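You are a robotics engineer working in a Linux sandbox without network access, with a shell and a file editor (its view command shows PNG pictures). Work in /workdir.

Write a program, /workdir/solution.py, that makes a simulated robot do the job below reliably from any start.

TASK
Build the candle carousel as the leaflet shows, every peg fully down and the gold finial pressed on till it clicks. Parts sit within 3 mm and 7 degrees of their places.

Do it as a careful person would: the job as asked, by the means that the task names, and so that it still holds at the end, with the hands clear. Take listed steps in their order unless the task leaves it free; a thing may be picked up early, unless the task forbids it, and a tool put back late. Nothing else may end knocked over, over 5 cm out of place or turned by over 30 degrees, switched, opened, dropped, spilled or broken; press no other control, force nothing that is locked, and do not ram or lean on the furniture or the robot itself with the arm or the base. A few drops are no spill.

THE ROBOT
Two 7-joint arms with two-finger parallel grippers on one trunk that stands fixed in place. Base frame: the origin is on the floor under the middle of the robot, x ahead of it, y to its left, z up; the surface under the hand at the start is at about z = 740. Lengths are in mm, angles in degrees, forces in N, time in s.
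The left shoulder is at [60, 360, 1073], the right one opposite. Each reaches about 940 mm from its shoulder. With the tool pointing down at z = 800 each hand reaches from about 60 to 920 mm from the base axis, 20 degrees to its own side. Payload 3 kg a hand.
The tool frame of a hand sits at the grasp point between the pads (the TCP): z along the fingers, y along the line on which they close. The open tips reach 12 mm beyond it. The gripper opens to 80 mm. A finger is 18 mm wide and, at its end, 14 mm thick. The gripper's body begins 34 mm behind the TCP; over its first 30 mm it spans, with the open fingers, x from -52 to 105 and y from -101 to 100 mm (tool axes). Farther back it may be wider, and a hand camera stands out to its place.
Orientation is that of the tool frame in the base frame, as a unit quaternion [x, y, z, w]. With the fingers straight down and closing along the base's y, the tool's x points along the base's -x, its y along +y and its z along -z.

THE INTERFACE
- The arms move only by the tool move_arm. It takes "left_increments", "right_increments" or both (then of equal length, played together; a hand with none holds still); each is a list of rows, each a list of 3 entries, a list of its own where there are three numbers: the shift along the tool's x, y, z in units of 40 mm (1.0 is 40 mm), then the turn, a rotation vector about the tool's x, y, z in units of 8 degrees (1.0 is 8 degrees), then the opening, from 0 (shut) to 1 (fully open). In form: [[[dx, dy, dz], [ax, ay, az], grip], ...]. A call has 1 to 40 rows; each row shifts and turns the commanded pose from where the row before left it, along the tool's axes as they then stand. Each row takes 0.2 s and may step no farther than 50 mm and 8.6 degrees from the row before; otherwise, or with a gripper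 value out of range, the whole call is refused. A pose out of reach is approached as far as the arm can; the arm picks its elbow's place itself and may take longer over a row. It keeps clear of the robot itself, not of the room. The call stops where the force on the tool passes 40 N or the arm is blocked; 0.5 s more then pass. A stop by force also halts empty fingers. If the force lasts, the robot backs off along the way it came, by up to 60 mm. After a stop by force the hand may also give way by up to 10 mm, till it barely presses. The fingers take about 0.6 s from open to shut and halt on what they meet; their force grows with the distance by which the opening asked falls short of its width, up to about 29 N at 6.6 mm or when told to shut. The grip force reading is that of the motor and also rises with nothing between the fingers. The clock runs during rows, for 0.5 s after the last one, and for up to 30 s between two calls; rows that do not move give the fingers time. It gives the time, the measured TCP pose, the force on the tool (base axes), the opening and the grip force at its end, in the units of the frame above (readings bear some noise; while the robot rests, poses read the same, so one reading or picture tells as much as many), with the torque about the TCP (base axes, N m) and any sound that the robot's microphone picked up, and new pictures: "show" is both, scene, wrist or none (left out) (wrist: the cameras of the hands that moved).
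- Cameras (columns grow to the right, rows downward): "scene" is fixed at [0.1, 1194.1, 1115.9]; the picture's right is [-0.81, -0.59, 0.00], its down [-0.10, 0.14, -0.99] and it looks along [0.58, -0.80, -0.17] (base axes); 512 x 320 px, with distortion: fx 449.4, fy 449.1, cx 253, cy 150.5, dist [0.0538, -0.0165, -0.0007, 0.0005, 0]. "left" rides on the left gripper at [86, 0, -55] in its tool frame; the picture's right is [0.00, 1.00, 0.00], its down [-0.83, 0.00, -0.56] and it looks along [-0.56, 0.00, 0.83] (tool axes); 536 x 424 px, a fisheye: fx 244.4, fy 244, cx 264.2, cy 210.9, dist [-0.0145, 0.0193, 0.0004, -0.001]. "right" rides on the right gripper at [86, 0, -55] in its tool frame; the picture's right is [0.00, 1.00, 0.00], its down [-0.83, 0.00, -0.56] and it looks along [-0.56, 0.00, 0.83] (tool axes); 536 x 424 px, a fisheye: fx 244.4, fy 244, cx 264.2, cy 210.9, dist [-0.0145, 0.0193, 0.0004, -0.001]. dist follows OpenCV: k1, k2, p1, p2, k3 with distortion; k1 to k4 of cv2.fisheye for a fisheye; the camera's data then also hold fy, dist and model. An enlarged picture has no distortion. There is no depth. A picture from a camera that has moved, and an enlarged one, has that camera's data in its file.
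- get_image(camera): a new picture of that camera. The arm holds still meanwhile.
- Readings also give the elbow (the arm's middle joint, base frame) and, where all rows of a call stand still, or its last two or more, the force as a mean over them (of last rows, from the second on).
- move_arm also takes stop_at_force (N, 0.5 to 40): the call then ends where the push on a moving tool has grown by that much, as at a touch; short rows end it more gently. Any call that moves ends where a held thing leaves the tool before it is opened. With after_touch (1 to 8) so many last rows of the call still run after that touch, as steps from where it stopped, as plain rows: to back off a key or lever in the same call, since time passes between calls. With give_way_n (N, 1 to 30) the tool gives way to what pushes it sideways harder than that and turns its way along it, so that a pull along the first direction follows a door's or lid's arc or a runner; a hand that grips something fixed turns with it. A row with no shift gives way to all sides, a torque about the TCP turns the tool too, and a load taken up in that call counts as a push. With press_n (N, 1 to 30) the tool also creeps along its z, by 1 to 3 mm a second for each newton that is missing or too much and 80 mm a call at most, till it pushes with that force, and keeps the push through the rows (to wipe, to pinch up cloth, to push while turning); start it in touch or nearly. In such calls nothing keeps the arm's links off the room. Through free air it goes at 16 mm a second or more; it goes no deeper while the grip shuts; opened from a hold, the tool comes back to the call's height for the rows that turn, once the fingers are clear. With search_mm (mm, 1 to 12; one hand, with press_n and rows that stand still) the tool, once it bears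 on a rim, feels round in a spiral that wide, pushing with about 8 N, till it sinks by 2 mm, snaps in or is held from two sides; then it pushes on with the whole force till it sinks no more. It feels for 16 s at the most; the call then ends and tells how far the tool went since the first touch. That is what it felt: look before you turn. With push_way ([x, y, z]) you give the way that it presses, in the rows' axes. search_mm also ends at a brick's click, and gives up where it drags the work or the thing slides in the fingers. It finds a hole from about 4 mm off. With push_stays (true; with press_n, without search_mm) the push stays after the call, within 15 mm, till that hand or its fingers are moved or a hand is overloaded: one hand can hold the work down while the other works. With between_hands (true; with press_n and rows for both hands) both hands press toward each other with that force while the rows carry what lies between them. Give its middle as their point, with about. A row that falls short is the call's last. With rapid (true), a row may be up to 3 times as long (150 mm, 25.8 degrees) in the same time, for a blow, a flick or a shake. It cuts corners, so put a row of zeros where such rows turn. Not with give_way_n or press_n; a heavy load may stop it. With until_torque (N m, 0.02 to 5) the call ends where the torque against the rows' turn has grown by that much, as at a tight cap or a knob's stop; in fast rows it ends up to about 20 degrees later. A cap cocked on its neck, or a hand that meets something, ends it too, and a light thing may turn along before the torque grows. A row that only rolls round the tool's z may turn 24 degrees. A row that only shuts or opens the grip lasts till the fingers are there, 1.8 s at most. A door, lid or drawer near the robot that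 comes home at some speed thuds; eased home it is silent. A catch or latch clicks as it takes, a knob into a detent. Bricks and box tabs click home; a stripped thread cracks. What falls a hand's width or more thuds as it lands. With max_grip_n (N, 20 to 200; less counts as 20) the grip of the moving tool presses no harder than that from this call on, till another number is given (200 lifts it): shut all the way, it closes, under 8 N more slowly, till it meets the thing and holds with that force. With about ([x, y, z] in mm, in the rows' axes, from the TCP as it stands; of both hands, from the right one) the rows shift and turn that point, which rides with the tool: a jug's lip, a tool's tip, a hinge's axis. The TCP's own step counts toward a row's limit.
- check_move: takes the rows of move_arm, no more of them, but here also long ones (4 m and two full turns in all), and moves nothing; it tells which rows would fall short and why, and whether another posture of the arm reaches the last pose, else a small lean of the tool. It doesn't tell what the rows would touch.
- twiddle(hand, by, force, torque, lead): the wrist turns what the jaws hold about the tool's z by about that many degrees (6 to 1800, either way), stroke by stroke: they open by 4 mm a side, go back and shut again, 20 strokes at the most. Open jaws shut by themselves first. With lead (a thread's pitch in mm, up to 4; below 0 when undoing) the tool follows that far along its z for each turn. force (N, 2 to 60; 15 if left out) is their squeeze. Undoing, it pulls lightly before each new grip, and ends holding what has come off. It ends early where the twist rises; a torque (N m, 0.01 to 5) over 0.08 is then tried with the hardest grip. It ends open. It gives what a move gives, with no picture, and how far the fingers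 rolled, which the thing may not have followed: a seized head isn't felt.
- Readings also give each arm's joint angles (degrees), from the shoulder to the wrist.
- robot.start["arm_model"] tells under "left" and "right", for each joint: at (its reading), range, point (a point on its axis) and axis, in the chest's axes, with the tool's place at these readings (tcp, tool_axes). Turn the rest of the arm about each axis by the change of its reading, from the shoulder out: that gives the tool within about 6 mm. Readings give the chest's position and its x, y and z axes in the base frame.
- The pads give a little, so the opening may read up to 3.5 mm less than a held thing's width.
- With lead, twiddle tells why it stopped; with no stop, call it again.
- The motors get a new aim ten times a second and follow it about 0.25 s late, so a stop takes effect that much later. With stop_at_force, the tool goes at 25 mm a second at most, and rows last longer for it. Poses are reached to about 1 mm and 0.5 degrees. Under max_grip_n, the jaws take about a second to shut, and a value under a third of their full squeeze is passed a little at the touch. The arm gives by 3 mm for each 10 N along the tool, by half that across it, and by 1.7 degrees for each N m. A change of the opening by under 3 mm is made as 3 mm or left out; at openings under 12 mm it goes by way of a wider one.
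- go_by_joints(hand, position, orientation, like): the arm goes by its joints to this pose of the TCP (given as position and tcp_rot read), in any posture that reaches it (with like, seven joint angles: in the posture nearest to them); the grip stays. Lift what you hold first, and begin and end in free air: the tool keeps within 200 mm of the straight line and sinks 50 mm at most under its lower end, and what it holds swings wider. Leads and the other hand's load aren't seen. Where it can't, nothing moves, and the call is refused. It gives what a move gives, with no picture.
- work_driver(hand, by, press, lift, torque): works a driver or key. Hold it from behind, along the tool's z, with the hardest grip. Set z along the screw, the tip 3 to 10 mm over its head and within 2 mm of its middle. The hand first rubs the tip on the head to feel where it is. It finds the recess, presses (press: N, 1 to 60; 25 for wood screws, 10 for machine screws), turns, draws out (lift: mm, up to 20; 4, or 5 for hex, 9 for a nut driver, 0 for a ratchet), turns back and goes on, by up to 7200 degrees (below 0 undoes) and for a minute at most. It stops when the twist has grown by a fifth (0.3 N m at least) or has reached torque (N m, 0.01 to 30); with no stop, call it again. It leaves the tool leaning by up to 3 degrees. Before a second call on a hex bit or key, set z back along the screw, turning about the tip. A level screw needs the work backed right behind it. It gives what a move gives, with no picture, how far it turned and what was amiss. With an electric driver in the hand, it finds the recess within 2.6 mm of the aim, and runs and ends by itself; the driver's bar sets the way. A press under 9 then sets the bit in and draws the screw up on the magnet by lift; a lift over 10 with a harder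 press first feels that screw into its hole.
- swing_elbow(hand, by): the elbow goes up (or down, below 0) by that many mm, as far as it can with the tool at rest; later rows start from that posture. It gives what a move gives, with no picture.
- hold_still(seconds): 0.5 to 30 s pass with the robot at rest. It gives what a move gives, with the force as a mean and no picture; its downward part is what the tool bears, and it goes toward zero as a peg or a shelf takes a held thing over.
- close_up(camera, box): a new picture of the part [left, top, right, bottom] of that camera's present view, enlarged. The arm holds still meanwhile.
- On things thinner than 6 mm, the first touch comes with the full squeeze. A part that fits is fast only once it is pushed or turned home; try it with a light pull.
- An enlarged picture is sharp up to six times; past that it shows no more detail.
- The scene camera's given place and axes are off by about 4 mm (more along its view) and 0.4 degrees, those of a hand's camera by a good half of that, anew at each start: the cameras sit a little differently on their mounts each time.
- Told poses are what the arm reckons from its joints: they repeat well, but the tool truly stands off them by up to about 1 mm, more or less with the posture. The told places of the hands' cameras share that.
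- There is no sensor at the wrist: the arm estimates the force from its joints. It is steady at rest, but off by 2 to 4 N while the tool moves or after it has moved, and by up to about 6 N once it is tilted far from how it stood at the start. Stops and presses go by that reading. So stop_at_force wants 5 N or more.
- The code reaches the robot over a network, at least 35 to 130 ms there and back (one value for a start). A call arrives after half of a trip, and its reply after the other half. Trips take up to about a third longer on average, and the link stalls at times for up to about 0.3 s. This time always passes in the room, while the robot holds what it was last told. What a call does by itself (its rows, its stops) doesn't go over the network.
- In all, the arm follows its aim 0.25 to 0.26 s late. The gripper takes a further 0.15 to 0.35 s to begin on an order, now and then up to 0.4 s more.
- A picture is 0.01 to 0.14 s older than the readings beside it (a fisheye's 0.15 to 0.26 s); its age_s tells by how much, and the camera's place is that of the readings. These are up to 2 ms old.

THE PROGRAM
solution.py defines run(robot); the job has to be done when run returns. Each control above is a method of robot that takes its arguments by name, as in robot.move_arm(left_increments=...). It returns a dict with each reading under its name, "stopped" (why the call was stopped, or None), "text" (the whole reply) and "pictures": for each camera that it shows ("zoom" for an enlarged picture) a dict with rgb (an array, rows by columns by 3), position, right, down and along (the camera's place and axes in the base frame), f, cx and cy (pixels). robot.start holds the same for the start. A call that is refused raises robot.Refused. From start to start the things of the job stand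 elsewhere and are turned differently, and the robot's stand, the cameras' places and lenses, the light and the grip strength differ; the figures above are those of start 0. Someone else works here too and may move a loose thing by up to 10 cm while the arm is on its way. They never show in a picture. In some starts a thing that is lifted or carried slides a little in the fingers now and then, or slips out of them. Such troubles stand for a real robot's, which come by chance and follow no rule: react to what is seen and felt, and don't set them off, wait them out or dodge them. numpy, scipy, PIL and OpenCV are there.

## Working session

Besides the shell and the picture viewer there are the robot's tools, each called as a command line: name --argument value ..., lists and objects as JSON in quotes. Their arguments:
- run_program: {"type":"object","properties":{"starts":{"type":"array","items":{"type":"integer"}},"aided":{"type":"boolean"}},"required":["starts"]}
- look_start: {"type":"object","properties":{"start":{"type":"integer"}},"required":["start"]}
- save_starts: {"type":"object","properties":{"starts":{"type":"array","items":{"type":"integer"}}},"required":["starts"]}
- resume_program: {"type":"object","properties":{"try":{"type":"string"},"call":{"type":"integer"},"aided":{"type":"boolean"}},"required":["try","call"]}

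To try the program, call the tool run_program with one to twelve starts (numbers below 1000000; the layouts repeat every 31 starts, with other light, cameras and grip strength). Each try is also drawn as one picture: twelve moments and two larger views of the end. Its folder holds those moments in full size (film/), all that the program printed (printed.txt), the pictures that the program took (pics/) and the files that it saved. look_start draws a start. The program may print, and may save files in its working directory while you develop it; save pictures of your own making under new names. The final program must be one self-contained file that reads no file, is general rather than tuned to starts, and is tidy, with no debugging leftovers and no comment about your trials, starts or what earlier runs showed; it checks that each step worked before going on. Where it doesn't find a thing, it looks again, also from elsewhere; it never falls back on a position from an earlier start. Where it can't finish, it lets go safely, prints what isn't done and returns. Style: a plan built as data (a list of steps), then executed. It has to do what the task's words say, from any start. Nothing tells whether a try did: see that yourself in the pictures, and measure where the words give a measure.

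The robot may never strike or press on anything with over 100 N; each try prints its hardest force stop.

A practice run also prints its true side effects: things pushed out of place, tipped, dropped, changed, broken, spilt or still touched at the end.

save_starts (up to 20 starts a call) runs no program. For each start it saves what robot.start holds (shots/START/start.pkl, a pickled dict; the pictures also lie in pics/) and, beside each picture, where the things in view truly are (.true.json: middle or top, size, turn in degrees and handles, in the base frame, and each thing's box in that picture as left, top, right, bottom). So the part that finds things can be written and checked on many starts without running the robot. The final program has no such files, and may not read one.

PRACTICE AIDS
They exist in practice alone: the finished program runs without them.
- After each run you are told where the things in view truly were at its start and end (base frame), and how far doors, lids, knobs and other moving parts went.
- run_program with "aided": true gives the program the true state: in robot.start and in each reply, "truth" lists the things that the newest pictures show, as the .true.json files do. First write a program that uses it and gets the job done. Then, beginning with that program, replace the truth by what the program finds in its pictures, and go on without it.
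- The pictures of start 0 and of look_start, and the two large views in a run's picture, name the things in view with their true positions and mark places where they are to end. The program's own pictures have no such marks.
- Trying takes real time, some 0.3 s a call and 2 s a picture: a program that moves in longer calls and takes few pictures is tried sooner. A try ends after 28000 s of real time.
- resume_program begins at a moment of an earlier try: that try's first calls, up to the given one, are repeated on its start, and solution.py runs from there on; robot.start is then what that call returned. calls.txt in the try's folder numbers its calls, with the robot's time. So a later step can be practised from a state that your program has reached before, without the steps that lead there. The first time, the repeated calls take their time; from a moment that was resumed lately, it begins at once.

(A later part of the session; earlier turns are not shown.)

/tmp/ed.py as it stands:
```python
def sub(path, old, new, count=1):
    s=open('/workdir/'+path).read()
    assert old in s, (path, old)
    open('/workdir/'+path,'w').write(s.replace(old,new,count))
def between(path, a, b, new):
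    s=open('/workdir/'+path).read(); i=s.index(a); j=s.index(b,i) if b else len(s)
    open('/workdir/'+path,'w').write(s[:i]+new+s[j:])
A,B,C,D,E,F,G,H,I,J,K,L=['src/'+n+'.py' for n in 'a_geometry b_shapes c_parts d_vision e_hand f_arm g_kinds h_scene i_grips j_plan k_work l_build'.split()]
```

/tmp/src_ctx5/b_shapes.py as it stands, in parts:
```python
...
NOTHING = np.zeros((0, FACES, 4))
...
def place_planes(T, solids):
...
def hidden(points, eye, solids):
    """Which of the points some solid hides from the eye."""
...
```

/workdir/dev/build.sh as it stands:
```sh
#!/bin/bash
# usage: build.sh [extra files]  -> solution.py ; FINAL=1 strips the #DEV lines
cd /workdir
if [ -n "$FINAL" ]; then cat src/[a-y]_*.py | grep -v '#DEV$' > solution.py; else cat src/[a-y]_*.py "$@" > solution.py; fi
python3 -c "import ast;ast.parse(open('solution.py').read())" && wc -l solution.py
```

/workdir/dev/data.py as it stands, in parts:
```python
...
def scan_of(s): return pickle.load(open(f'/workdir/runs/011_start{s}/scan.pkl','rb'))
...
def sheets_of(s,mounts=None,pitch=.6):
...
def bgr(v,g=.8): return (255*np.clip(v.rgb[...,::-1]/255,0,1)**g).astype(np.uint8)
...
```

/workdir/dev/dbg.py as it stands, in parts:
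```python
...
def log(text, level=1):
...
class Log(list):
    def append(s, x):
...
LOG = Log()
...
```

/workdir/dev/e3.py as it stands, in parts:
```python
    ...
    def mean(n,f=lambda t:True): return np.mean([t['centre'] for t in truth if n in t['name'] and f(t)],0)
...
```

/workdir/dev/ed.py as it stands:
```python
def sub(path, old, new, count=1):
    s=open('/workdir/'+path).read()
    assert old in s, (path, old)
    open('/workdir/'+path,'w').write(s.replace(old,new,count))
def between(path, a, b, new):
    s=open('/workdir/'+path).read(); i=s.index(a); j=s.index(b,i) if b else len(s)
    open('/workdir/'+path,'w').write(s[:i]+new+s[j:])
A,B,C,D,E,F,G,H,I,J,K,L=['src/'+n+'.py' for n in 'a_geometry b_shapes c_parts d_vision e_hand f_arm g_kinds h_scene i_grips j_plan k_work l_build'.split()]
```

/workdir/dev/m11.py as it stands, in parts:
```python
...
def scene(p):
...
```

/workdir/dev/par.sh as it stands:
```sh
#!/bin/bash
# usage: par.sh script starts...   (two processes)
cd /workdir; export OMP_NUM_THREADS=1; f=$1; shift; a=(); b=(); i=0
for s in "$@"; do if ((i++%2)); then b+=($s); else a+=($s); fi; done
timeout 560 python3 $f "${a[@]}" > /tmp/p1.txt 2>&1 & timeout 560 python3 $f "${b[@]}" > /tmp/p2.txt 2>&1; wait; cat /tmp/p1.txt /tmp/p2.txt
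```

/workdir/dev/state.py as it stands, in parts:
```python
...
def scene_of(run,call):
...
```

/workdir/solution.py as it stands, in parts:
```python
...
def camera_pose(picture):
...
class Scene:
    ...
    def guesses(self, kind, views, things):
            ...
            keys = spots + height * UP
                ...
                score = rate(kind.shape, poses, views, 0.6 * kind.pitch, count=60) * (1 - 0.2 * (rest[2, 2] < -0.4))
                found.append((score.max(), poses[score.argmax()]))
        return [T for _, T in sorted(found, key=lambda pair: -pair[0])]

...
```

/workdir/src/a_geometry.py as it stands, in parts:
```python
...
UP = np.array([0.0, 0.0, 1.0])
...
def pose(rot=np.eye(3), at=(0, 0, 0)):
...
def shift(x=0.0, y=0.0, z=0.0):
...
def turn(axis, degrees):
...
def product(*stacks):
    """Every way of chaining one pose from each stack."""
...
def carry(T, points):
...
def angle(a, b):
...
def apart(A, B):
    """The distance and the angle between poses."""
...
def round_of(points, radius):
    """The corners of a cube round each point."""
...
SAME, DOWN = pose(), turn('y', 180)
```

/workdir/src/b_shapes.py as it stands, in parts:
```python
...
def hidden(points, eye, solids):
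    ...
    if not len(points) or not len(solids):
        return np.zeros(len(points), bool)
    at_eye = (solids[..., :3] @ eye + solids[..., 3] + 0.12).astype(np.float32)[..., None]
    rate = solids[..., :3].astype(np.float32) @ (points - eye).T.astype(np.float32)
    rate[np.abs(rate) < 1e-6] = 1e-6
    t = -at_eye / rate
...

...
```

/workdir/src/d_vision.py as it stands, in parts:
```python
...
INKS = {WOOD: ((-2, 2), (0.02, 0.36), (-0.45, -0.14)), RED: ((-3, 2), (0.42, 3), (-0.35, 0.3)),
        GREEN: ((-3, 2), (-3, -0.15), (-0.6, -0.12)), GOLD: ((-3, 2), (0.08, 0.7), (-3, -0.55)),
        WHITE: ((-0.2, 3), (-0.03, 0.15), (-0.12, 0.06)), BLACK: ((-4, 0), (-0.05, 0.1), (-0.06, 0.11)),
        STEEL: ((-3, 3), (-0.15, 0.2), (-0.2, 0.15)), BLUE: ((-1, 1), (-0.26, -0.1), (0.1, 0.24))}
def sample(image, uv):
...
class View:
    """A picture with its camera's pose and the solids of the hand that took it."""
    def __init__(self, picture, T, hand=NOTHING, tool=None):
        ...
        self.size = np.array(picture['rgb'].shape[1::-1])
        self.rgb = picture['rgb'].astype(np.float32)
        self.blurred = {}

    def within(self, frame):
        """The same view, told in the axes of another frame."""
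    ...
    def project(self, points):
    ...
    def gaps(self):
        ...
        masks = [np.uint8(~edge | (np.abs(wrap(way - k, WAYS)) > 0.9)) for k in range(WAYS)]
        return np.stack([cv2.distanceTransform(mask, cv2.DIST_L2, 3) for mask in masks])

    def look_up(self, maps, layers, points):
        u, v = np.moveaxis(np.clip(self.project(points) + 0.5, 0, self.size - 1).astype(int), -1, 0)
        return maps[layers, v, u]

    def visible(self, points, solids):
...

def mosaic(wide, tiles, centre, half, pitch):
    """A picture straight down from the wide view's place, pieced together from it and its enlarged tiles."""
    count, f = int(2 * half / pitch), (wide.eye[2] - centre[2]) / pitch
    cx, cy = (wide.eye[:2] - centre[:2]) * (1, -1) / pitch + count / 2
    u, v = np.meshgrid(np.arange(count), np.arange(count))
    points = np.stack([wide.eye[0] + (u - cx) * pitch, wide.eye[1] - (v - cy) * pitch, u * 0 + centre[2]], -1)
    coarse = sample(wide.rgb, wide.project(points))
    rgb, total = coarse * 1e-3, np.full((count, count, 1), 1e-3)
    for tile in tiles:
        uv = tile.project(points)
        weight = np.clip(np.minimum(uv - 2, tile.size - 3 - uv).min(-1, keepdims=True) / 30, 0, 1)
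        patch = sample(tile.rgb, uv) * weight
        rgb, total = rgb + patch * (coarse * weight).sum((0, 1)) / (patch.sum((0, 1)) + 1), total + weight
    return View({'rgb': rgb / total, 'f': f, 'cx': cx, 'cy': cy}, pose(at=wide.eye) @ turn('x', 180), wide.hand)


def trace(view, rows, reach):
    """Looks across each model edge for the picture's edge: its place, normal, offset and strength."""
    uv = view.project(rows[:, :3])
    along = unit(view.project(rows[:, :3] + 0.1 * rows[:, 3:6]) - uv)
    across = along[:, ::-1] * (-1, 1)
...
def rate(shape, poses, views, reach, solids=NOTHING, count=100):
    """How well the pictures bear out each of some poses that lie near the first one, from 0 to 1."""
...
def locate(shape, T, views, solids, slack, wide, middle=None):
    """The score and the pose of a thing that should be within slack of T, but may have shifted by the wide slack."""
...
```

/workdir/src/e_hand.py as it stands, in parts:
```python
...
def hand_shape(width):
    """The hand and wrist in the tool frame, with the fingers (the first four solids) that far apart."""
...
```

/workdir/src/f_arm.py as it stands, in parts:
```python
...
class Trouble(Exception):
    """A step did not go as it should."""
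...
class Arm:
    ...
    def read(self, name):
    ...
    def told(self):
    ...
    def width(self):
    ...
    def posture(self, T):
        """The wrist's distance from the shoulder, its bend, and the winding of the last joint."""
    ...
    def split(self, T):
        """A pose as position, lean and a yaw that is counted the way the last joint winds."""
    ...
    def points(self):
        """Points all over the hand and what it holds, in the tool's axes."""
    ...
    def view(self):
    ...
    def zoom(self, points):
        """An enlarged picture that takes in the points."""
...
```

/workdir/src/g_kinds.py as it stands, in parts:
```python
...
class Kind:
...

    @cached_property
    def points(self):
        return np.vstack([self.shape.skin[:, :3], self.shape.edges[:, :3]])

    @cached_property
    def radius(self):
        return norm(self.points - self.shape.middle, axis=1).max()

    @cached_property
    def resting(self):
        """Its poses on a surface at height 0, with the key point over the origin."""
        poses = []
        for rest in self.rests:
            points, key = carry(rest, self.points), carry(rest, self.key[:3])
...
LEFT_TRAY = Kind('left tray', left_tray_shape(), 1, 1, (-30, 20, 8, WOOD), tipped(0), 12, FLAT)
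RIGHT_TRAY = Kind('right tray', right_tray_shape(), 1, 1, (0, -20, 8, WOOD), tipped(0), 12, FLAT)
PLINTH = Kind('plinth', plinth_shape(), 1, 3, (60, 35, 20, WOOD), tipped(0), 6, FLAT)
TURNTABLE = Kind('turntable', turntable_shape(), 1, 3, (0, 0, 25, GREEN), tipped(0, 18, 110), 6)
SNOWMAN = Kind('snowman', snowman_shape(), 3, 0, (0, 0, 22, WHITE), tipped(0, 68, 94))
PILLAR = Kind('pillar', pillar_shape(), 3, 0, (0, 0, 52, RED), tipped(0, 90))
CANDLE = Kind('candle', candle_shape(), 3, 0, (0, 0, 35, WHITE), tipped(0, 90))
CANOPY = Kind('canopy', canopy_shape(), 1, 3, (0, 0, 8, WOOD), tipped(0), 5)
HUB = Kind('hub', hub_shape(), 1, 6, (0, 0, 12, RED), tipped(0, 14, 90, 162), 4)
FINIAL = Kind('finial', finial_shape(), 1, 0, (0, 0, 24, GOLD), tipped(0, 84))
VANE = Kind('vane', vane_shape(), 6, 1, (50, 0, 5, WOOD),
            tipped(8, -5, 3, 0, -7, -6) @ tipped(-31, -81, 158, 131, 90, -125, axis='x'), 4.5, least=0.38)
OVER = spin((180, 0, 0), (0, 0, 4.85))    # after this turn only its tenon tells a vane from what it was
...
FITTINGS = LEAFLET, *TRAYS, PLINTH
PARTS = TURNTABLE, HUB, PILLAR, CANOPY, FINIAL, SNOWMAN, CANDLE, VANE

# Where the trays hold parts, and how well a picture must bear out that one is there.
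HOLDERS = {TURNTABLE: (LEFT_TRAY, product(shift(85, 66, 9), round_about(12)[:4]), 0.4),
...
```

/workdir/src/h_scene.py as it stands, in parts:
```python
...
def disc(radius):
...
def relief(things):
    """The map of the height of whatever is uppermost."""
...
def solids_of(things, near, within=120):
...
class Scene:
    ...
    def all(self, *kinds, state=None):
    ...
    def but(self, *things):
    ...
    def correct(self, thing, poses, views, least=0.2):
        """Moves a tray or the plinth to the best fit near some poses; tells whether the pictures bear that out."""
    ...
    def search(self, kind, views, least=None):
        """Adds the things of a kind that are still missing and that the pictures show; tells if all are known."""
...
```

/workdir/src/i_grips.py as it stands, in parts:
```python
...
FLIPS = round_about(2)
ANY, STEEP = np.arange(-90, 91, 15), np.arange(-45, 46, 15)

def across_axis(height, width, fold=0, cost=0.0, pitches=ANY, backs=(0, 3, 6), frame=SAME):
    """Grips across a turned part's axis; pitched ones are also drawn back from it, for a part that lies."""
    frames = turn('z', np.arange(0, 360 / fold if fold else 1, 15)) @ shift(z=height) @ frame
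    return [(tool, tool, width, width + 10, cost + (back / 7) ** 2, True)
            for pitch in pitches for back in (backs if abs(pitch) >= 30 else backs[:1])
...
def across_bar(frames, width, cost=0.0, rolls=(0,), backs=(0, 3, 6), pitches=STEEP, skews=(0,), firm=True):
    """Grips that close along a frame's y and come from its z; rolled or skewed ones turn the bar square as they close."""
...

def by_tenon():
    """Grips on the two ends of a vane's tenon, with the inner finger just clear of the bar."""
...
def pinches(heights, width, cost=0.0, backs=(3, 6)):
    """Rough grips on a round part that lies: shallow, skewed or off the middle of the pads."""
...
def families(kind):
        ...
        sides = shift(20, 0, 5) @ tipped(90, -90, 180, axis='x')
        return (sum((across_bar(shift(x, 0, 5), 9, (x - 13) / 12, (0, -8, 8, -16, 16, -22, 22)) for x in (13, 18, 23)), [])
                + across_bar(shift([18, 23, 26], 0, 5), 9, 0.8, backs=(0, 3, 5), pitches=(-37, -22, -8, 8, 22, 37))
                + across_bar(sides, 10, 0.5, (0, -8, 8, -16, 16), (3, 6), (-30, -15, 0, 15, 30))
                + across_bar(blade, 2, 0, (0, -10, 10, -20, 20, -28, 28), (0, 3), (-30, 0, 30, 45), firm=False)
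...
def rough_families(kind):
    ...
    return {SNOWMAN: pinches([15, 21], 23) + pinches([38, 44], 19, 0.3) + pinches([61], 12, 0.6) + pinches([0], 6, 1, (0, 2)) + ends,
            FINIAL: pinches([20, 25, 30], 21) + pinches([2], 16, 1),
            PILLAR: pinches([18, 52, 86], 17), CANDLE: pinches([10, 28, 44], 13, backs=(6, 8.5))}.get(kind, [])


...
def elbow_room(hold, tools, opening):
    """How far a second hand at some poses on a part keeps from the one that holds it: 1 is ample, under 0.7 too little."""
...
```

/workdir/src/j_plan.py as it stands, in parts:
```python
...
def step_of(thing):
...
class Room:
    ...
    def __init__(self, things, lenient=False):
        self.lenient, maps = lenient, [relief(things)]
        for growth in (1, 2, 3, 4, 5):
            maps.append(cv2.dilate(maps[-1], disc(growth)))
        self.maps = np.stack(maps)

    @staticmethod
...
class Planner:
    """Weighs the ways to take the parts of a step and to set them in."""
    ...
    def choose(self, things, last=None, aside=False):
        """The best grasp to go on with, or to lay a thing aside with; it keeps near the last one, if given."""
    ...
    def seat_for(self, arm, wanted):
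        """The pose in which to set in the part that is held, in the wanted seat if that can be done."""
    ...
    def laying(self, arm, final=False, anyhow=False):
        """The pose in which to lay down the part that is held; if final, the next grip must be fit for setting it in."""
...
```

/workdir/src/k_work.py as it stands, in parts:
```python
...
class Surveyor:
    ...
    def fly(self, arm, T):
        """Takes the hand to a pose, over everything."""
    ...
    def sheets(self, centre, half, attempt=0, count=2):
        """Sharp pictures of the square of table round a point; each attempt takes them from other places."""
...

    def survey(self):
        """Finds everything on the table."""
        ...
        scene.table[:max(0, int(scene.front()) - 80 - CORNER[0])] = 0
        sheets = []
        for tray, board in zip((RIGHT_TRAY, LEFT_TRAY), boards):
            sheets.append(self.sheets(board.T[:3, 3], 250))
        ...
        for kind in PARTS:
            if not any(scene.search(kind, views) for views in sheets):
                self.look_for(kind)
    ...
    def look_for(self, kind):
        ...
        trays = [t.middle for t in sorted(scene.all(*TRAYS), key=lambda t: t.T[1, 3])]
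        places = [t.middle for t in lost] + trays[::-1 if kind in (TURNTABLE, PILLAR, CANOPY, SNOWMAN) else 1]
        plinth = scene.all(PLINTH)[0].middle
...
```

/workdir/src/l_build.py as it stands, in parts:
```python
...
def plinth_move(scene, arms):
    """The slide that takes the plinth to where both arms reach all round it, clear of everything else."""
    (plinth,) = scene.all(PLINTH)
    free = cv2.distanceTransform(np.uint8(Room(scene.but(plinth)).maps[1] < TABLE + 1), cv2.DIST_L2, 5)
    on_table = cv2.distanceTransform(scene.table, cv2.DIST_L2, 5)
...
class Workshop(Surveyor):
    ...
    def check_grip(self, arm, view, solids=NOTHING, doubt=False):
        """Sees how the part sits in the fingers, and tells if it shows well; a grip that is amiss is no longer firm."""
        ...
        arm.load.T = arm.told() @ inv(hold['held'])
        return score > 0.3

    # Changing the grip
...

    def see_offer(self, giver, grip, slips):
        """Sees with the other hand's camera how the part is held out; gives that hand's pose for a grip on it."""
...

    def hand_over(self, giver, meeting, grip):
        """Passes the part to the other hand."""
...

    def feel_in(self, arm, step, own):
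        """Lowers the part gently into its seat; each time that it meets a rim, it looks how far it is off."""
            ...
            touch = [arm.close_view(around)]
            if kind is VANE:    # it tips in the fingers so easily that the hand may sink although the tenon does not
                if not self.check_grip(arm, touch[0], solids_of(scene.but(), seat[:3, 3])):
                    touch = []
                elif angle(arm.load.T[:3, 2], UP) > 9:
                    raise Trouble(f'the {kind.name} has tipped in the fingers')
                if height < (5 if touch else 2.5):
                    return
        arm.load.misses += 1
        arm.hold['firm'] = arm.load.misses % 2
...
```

```bash
cd /workdir && cat > /tmp/e.py <<'E'
exec(open('/workdir/dev/ed.py').read())
sub(I,'''        return (sum((across_bar(shift(x, 0, 5), 9, (x - 13) / 12, (0, -8, 8, -16, 16, -22, 22)) for x in (13, 18, 23)), [])
                + across_bar(shift([18, 23, 26], 0, 5), 9, 0.8, backs=(0, 3, 5), pitches=(-37, -22, -8, 8, 22, 37))
                + across_bar(sides''','''        return (by_bar((13, 18, 23), STEEP, 0, (0, -8, 8, -16, 16, -22, 22), (0, 3, 6))
                + by_bar((18, 23), (-37, -22, -8, 8, 22, 37), 0.2, (0,), (0, 3, 5))
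                + across_bar(sides''')
sub(I,'''def by_tenon():''','''def by_bar(places, pitches, cost, rolls, backs):
    """Grips from above on a vane's bar; they keep off the root of the blade, on which it would pivot."""
    return [grip for x, pitch in combinations(places, pitches)
            for grip in across_bar(shift(min(x, 23 + pitch / 6), 0, 5), 9, cost + (x - 13) / 12, rolls, backs, (pitch,))]


def by_tenon():''')
sub(I,'''            FINIAL: pinches([20, 25, 30], 21) + pinches([2], 16, 1),
''','''            FINIAL: pinches([20, 25, 30], 21) + pinches([2], 16, 1),
            HUB: across_axis(15, 56, 6, 0, (-37, -30), (3, 6)) + across_axis(35, 6, 6, 3, (-37, -30), (4, 8), firm=False),
''')
sub(I,"backs=(0, 3, 6), frame=SAME):","backs=(0, 3, 6), frame=SAME, firm=True):")
sub(I,"cost + (back / 7) ** 2, True)","cost + (back / 7) ** 2, firm)")

# the other hand's camera
between(L,'    def see_offer(','    def hand_over(','''    def see_load(self, arm, slips, solids=NOTHING, flips=()):
        """How well the other hand's camera shows the part that a hand holds, and the pose in which it shows."""
        kind, tool, held = arm.load.kind, arm.told(), arm.hold['held']
        guesses = tool @ inv(held @ slips)
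        views = [self.other(arm).zoom(round_of(carry(guesses, kind.points[::40]), 5))]
        solids = np.concatenate([solids, place_planes(tool, hand_shape(round(arm.width())).solids)])
        best = max(guesses, key=lambda T: rate(kind.shape, T[None], views, 2, solids)[0])
        rated = [locate(kind.shape, T, views, solids, (1, 1, 1, 1.5, 1.5, 1.5), (2, 2, 2, 3, 3, 3))
                 for T in [tool @ inv(held), best] + [best @ flip for flip in flips]]
        score, T = rated[np.argmax([score - doubt for (score, _), doubt in zip(rated, (0, 0.01, 0.06))])]
        LOG.append((kind.name, score, inv(held) @ inv(T) @ tool, f'meeting {np.array([r[0] for r in rated])}'))  #DEV
        return score, T

    def see_offer(self, giver, grip, slips):
        """Sees how the part is held out; gives the other hand's pose for a grip on it."""
        score, T = self.see_load(giver, slips, flips=[OVER] * (giver.load.kind is VANE))
        if score > 0.25:
            giver.hold['tool'] = giver.hold['held'] = inv(T) @ giver.told()
        taking = giver.told() @ inv(giver.hold['held']) @ grip['held']
        moved = np.greater(apart(taking, self.other(giver).trying), (15, 15)).any()
        if moved or elbow_room(giver.hold, grip['held'][None], grip['opening']) < 0.55:
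            giver.hold['firm'] = False
            raise Trouble(f'the {giver.load.kind.name} has shifted in the fingers')
        return taking

''')
sub(L,'''            if kind is VANE:    # it tips in the fingers so easily that the hand may sink although the tenon does not
                if not self.check_grip(arm, touch[0], solids_of(scene.but(), seat[:3, 3])):
                    touch = []
                elif angle(arm.load.T[:3, 2], UP) > 9:
                    raise Trouble(f'the {kind.name} has tipped in the fingers')
                if height < (5 if touch else 2.5):
                    return
''','''            if kind is VANE:    # it tips in the fingers so easily that the hand may sink although the tenon does not
                solids = solids_of(scene.but(), seat[:3, 3])
                touch *= self.check_grip(arm, touch[0], solids)
                if angle(arm.load.T[:3, 2], UP) > 9 or (height < 5 and not touch and self.has_tipped(arm, solids)):
                    raise Trouble(f'the {kind.name} has tipped in the fingers')
                if height < 5:
                    return
''')
sub(L,'''    def feel_in(''','''    def has_tipped(self, arm, solids):
        """Whether the other hand's camera shows the part askew."""
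        other = self.other(arm)
        self.fly(other, shift(y=-60 * other.sign) @ other.home @ turn('z', 60 * other.sign))
        score, T = self.see_load(arm, turn('y', np.arange(-40, 41, 5)), solids)
        return score > 0.2 and angle(T[:3, 2], UP) > 11

    def feel_in(''')
sub(L,"        return score > 0.3\n","        return bool(score > 0.3)\n")

# memory
sub(D,"self.rgb = picture['rgb'].astype(np.float32)","self.rgb = np.asarray(picture['rgb'], np.float32)")
between(D,'    @cached_property\n    def colour','    @cached_property\n    def gaps','''    @cached_property
    def paint(self):
        """For each ink, how well each pixel matches it."""
        r, g, b = cv2.split(np.log(cv2.GaussianBlur(self.rgb, (0, 0), 1) + 10))
        light = (r + g + b) / 3
        colour = light - cv2.blur(light, (161, 161)), r - g, b - g

        def match(ranges):
            off = [(c - np.clip(c, *limits)) / s for c, limits, s in zip(colour, ranges, (0.25, 0.05, 0.05))]
            return np.float16(np.exp(-0.5 * sum(o * o for o in off)))
        return np.stack([match(INKS[ink]) for ink in sorted(INKS)])

''')
sub(D,"return np.stack([cv2.distanceTransform(mask, cv2.DIST_L2, 3) for mask in masks])","return np.stack([np.float16(cv2.distanceTransform(mask, cv2.DIST_L2, 3).clip(0, 999)) for mask in masks])")
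sub(D,"        return maps[layers, v, u]\n","        return np.float32(maps[layers, v, u])\n")
E
python /tmp/e.py; grep -n '\.colour' src/*.py dev/*.py | head; cat dev/t_find.py | head -60; cat dev/lib.py
```

```text
dev/t_wb.py:4:    light,rg,bg=v.colour
exec(open('dev/data.py').read())
import os
KN={k.name:k for k in FITTINGS+PARTS}
def load_scene(path):
    sc=Scene(); sc.table,l=pickle.load(open(path,'rb')); sc.things=[Thing(KN[n],T) for n,T in l]; return sc
def save_scene(sc,path): pickle.dump((sc.table,[(t.kind.name,t.T) for t in sc.things]),open(path,'wb'))
def errors(s,sc):
    out=''
    for t in truth_of(s):
        n=t['name'].split()[-1]
        if n not in KN: continue
        c={'vane':(50,0,2),'snowman':(0,0,30),'turntable':(0,0,70),'hub':(0,0,16.5),'pillar':(0,0,52),'plinth':(0,0,16.5),'canopy':(17,0,4)}[n]
        e=[(norm(carry(x.T@S,c)-t['centre']),abs(angle(x.T[:3,2],UP)-t['tilt'])) for x in sc.all(KN[n]) for S in (round_about(3) if n=='canopy' else [SAME])]
        e=min(e,default=(99,99))
        if e[0]>5.5 or e[1]>7: out+=f' !{n}{t["centre"]} t{t["tilt"]} e={e[0]:.0f},{e[1]:.0f}'
    return out
if __name__=='__main__':
  ims=[]
  for s in map(int,sys.argv[2:]):
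    over,V=views_of(s); VL,VR=V[:3],V[3:]
    f=f'/tmp/fit{s}.pkl'
    if not os.path.exists(f):
        sc=Scene(); sc.find_table(over)
        for k in FITTINGS: sc.search(k,over,.1)
        boards=sorted(sc.all(LEFT_TRAY,RIGHT_TRAY),key=lambda t:-t.T[1,3]); pl=sc.all(PLINTH)[0]; sc.things=sc.but(*boards,pl)
        for k,b,v in zip((LEFT_TRAY,RIGHT_TRAY),boards,(VL,VR)): sc.accept(k,product(b.T,round_about(2)),v[:2],3,FLAT,.2)
        sc.accept(PLINTH,product(pl.T,round_about(12)[:4]),VL[1:],3,FLAT,.2)
        save_scene(sc,f)
    sc=load_scene(f); line=f'{s}:'
    for k in PARTS:
        LOG.clear(); t=time.time(); sc.search(k,(VL if k in (TURNTABLE,PILLAR,CANOPY,SNOWMAN) else VR)[:2],.1)
        line+=f' {k.name[:4]} {" ".join("%.0f"%(100*x[1]) for x in LOG if x[3])}|{100*max([x[1] for x in LOG if not x[3]],default=0):.0f}'
    print(line,errors(s,sc),'rolls',[(round(np.degrees(np.arctan2(x.T[2,1],x.T[2,2]))),round(np.degrees(np.arcsin(x.T[2,0])))) for x in sc.all(VANE) if x.T[2,2]<.99],flush=True); save_scene(sc,f'/tmp/scene{s}.pkl')
    for v in (VL[1],VR[1]): ims.append(cv2.rotate(draw2(v,sc.things,.6),cv2.ROTATE_90_COUNTERCLOCKWISE))
  grid(ims,4,sys.argv[1],flip=False)
import glob,pickle,json,sys,time
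for _f in sorted(glob.glob('/workdir/src/[a-y]_*.py')):
    exec(compile(open(_f).read(),_f,'exec'))
def draw(view,items,solids=None,scale=1.0,im=None):
    if im is None: im=cv2.resize(np.ascontiguousarray(view.picture['rgb'][...,::-1]),None,fx=scale,fy=scale,interpolation=cv2.INTER_CUBIC)
    for shape,T in items:
        rows=shape.outline(carry(inv(T),view.eye)); P=carry(T,rows[:,:3])
        S=place_planes(T,shape.solids)
        if solids is not None: S=np.concatenate([S,solids])
        for u in view.project(P[view.visible(P,S)]):
            q=((u+.5)*scale-.5).round().astype(int); im[q[1],q[0]]=(0,255,0); im[min(q[1]+1,im.shape[0]-1),q[0]]=(255,0,255)
    return im
def grid(ims,cols,path='/workdir/view/a.png',flip=True,labels=None):
    H=max(i.shape[0] for i in ims);W=max(i.shape[1] for i in ims)
    M=np.zeros(((len(ims)+cols-1)//cols*H,cols*W,3),np.uint8)
    for k,i in enumerate(ims):
        i=np.ascontiguousarray(i[::-1,::-1] if flip else i)
        if labels: cv2.putText(i,str(labels[k]),(3,14),0,.45,(0,255,255),1)
        M[k//cols*H:k//cols*H+i.shape[0],k%cols*W:k%cols*W+i.shape[1]]=i
    cv2.imwrite(path,M)
np.set_printoptions(precision=2,suppress=True,linewidth=150)
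```

```bash
cd /workdir && cat > /tmp/e.py <<'E'
exec(open('/workdir/dev/ed.py').read())
sub(I,"across_axis(15, 56, 6, 0, (-37, -30), (3, 6)) + across_axis(35, 6, 6, 3, (-37, -30), (4, 8), firm=False),","across_axis(15, 56, 6, 0, (-37, -30), (3, 6, 9)),")
sub(I,"backs=(0, 3, 6), frame=SAME, firm=True):","backs=(0, 3, 6), frame=SAME):")
sub(I,"cost + (back / 7) ** 2, firm)\n            for pitch in pitches","cost + (back / 7) ** 2, True)\n            for pitch in pitches")
sub(L,"                touch *= self.check_grip(arm, touch[0], solids)\n","                if not self.check_grip(arm, touch[0], solids):\n                    touch = []\n")
sub(L,"        return bool(score > 0.3)\n","        return score > 0.3\n")
E
python /tmp/e.py; cat > /tmp/s.py <<'E'
exec(open('/workdir/dev/state.py').read())
sc,arms=scene_of('028_start116',367)
h=sc.all(HUB)[0]
for dx in (0,3,6,9,12):
    h.T=shift(3*(dx>0))@h.T
    P=Planner(sc,arms,step_of(h)); G=P.choose([h]); print(dx,G and (G.arm.side,G.tool[:3,3]-h.middle,G.tool[:3,2],G.tool[:3,0],G.arm.posture(G.tool)))
    if G:
        G.arm.load,G.arm.hold,h.state=h,G.grip.copy(),'held'; P=Planner(sc,arms,step_of(h)); print('   seat',P.seat_for(G.arm,G.seat) is not None, 'lay',P.laying(G.arm,True)[:3,2:].T); G.arm.load,h.state=None,'loose'
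E
python /tmp/s.py;  time dev/par.sh dev/t_plan.py 0 1 2 4 6 10 11 13 21 23 27 29 2>&1 | sed 's/|.*| vane/ vane/' | cut -c1-200
```

```text
0 None
3 None
6 None
9 None
12 None
0 [654.  48.] h117:  vane r18w9/15 r18w9/15 l3w9/0 r18w9/15 r17w9r8^/0 SLIDE[-60.   0.] r18w9/15 26s
2 [641. 124.] h31:  vane l18w9/15 l18w9/15 l9w9r16^/0 r18w9/15 r36w2r10^~>H9/0 SLIDE[-60.   0.] r18w9/15 16s
6 [616.  95.] h7:  vane r18w9/15 r19w9/15 r18w9/15 r16w9r16^/0 r19w2r28^~>H9/8 l18w9r22^/0 17s
11 [682.  -1.] h11:  vane r19w9/15 r19w9/15 r7w9r8^/0 r19w9/15 r19w9/15 r5w10r8^>H2>H9/0 15s
21 [689.  -0.] h39:  vane r18w9/15 r20w9r16^/0 r29w9r22^/15 r46w2r28^~>H9/0 SLIDE[-90.   0.] r3w9/0 r18w9/15B 20s
27 [625.  85.] h21:  vane l15w9r16^/0 r19w9/15 r19w9/15 r4w9/0 r27w2r28^~>H9/0 r17w10r45^~>H2>H9/0 17s
1 [683.  -0.] h11:  vane r19w9/15 r19w9/15 r4w9/0 r19w9/15 l17w10r49^~>H2>H9/0 SLIDE[-30.   0.] r3w9/0 25s
4 [634.  75.] h8:  vane r18w9/15 l4w9/0 r19w9/15 r19w9/15 l36w10r45^~>H2>H9/0 SLIDE[-30.   0.] r12w9/8 18s
10 [631.  19.] h108:  vane r18w9/15 r18w9/15 l3w9/0 l3w9/0 r13w2r28^~>H9/8 r17w10r45^~>H2>H9/0B 17s
13 [661. -36.] h2:  vane r17w9/15 r4w9/0 r18w9r8^/15 r17w9/15 r18w9r8^/15 r32w9r8^/15 15s
23 [675. -12.] h110:  vane r18w9/15 r18w9/15 r17w9r16^/0 r18w9/15 r19w10r15^~>H2>H9/0 SLIDE[-30.   0.] r25w9/22 14s
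29 [635.  99.] h13:  vane l18w9/15 l3w9/0 r18w9/15 r18w9/15 r25w9/22 SLIDE[-60.   0.] r18w9/15 16s
real	1m52.270s
user	3m14.698s
sys	0m21.135s
```

```bash
cd /workdir && sed -i 's/HUB: across_axis(15, 56, 6, 0, (-37, -30), (3, 6, 9)),/HUB: across_axis(15, 56, 6, 0, (30, 37), (3, 6, 9)),/' src/i_grips.py; python /tmp/s.py
```

```text
0 ('right', array([-3.99,  1.31,  4.96]), array([ 0.57, -0.19, -0.8 ]), array([ 0.76, -0.25,  0.6 ]), (np.float64(713.3497771292493), np.float64(21.198298663830148), np.float64(147.13589820262064)))
   seat True lay [[   0.17   -0.17    0.97]
 [ 778.01 -498.01  747.74]]
3 ('right', array([-6.85,  2.24,  4.96]), array([ 0.57, -0.19, -0.8 ]), array([ 0.76, -0.25,  0.6 ]), (np.float64(713.4374105765552), np.float64(21.27084526948323), np.float64(147.05417361672818)))
   seat True lay [[   0.17   -0.17    0.97]
 [ 778.01 -498.01  747.74]]
6 ('right', array([-9.7 ,  3.17,  4.96]), array([ 0.57, -0.19, -0.8 ]), array([ 0.76, -0.25,  0.6 ]), (np.float64(713.5259580377879), np.float64(21.344259565647594), np.float64(146.97351943689557)))
   seat True lay [[   0.17   -0.17    0.97]
 [ 778.01 -498.01  747.74]]
9 ('right', array([-10.19,   0.55,   4.96]), array([ 0.6 , -0.03, -0.8 ]), array([ 0.8 , -0.04,  0.6 ]), (np.float64(713.8713337272695), np.float64(18.532234593188914), np.float64(183.32350902475025)))
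   seat True lay [[   0.      0.24    0.97]
 [ 780.   -502.82  747.74]]
12 None
```

```bash
cd /workdir && cat > /tmp/e.py <<'E'
exec(open('/workdir/dev/ed.py').read())
sub(B,'''        return np.zeros(len(points), bool)
    at_eye''','''        return np.zeros(len(points), bool)
    if len(points) > 300:
        return np.concatenate([hidden(half, eye, solids) for half in np.array_split(points, 2)])
    at_eye''')
sub(D,"41) / 5\n","41) / np.float32(5)\n")
between(D,'def mosaic(','def trace(','''def mosaic(wide, tiles, centre, half, pitch):
    """A picture straight down from the wide view's place, pieced together from it and its enlarged tiles."""
    count, f = int(2 * half / pitch), (wide.eye[2] - centre[2]) / pitch
    cx, cy = (wide.eye[:2] - centre[:2]) * (1, -1) / pitch + count / 2
    xs, ys = wide.eye[0] + (np.arange(count) - cx) * pitch, wide.eye[1] - (np.arange(count) - cy) * pitch

    def pixels(view):
        return np.float32([view.project(np.column_stack(np.broadcast_arrays(xs, y, centre[2]))) for y in ys])
    coarse = sample(wide.rgb, pixels(wide))
    rgb, total = coarse * 1e-3, 1e-3
    for tile in tiles:
        uv = pixels(tile)
        weight = np.clip(np.minimum(uv - 2, np.float32(tile.size - 3) - uv).min(-1, keepdims=True) / 30, 0, 1)
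        patch = sample(tile.rgb, uv) * weight
        gains = (coarse * weight).sum(0).sum(0) / (patch.sum(0).sum(0) + 1)
        rgb, total = rgb + patch * gains, total + weight
    return View({'rgb': rgb / total, 'f': f, 'cx': cx, 'cy': cy}, pose(at=wide.eye) @ turn('x', 180), wide.hand)


''')
sub(D,'''    def within(self, frame):''','''    def bare(self):
        """The same view without all that has been worked out from it."""
        return View(self.picture, self.T, self.hand, self.tool)

    def within(self, frame):''')
between(K,'        sheets = []\n','        (plinth,) = scene.all(PLINTH)\n        sheets','''        sheets = [self.survey_tray(board, tray) for board, tray in zip(boards, (RIGHT_TRAY, LEFT_TRAY))]
''')
sub(K,"if not any(scene.search(kind, views) for views in sheets):","if not any(scene.search(kind, [view.bare() for view in views]) for views in sheets):")
sub(K,'''    def survey(self):''','''    def survey_tray(self, board, tray):
        """Finds a tray's exact pose and the parts that belong on it; gives the pictures."""
        views, board.kind = self.sheets(board.T[:3, 3], 250), tray
        self.scene.correct(board, product(board.T, FLIPS), views)
        for kind in PARTS:
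            if (kind in LEFT_PARTS) == (tray is LEFT_TRAY):
                self.scene.search(kind, views)
        return [view.bare() for view in views]

    def survey(self):''')
sub(K,"if kind in (TURNTABLE, PILLAR, CANOPY, SNOWMAN) else 1]","if kind in LEFT_PARTS else 1]")
sub(G,"SNOWMAN, CANDLE, VANE\n","SNOWMAN, CANDLE, VANE\nLEFT_PARTS = TURNTABLE, PILLAR, CANOPY, SNOWMAN    # those that come on the left tray\n")
sub(J,'''        self.lenient, maps = lenient, [relief(things)]
        for growth in (1, 2, 3, 4, 5):
            maps.append(cv2.dilate(maps[-1], disc(growth)))
        self.maps = np.stack(maps)
''','''        self.lenient, self.maps = lenient, np.repeat([relief(things)], 6, 0)
        for growth in (1, 2, 3, 4, 5):
            self.maps[growth] = cv2.dilate(self.maps[growth - 1], disc(growth))
''')
E
python /tmp/e.py; python dev/t_mem.py 028_start104 shed; python - <<'E'
exec(open('/workdir/dev/data.py').read())
import resource
t=time.time(); o=sheets_of(2); print(time.time()-t, o['left'].rgb.dtype, resource.getrusage(0).ru_maxrss//1024); cv2.imwrite('/workdir/view/a.png',np.hstack([bgr(o['left']),bgr(o['right'])]))
E
```

```text
loaded 105 105 49
[19, 26, 35, 42, 48]
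sheets 124 124 49
correct 232 226 55
hub True 3s 236 236 56
finial True 1s 264 227 56
candle True 0s 264 227 56
vane True 19s 371 371 56
[[], []]
sheets 371 363 56
correct 371 363 56
turntable True 2s 371 363 56
pillar True 0s 371 363 56
canopy True 0s 371 363 56
snowman True 8s 371 363 56
[[], []]
arms 371 348 57
plan 389 348 57
0.9143669605255127 float32 223
```

View /workdir/view/a.png

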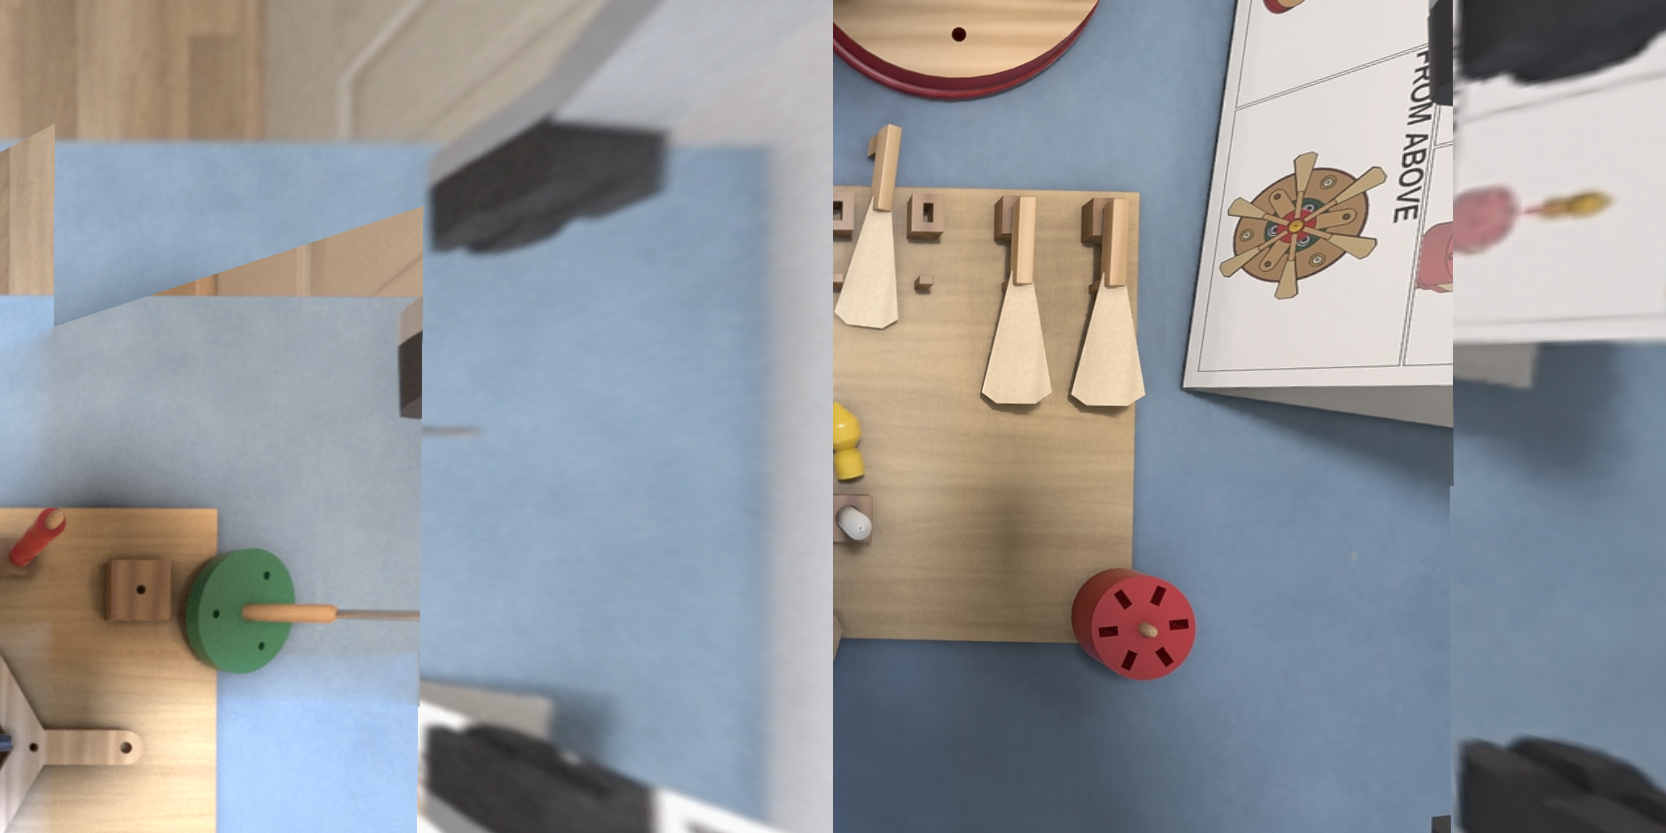

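```bash
cd /workdir && cat > /tmp/e.py <<'E'
exec(open('/workdir/dev/ed.py').read())
sub(H,"found.append((score.max(), poses[score.argmax()]))","found.append((score.max(), poses[score.argmax()].copy()))")
E
python /tmp/e.py; python dev/t_mem.py 028_start104 shed | grep -v '^\['; python - <<'E'
exec(open('/workdir/dev/data.py').read())
new=mosaic
old_src=open('/workdir/solution.py').read(); i=old_src.index('def mosaic('); exec(old_src[i:old_src.index('def trace(')]); old=mosaic
c,raw,tiles,w,k=scan_of(2)['right']
V=lambda p:View(p,camera_pose(p))
a=new(V(raw),[V(t) for t in tiles],c,250,.6); b=old(V(raw),[V(t) for t in tiles],c,250,.6)
print(np.abs(a.rgb-b.rgb).max(), np.abs(a.rgb-b.rgb).mean())
E
```

```text
loaded 106 105 49
sheets 125 125 49
correct 232 226 55
hub True 2s 236 236 56
finial True 1s 258 258 56
candle True 0s 258 258 56
vane True 17s 258 259 56
sheets 258 202 56
correct 263 246 56
turntable True 1s 263 246 56
pillar True 0s 263 246 56
canopy True 0s 263 246 56
snowman True 7s 284 277 56
arms 284 158 57
plan 284 199 57
0.00019836426 4.1320578e-05
```

```bash
cd /workdir && dev/build.sh dev/dbg.py; python -m pyflakes solution.py 2>/dev/null | head
```

```text
2407 solution.py
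```

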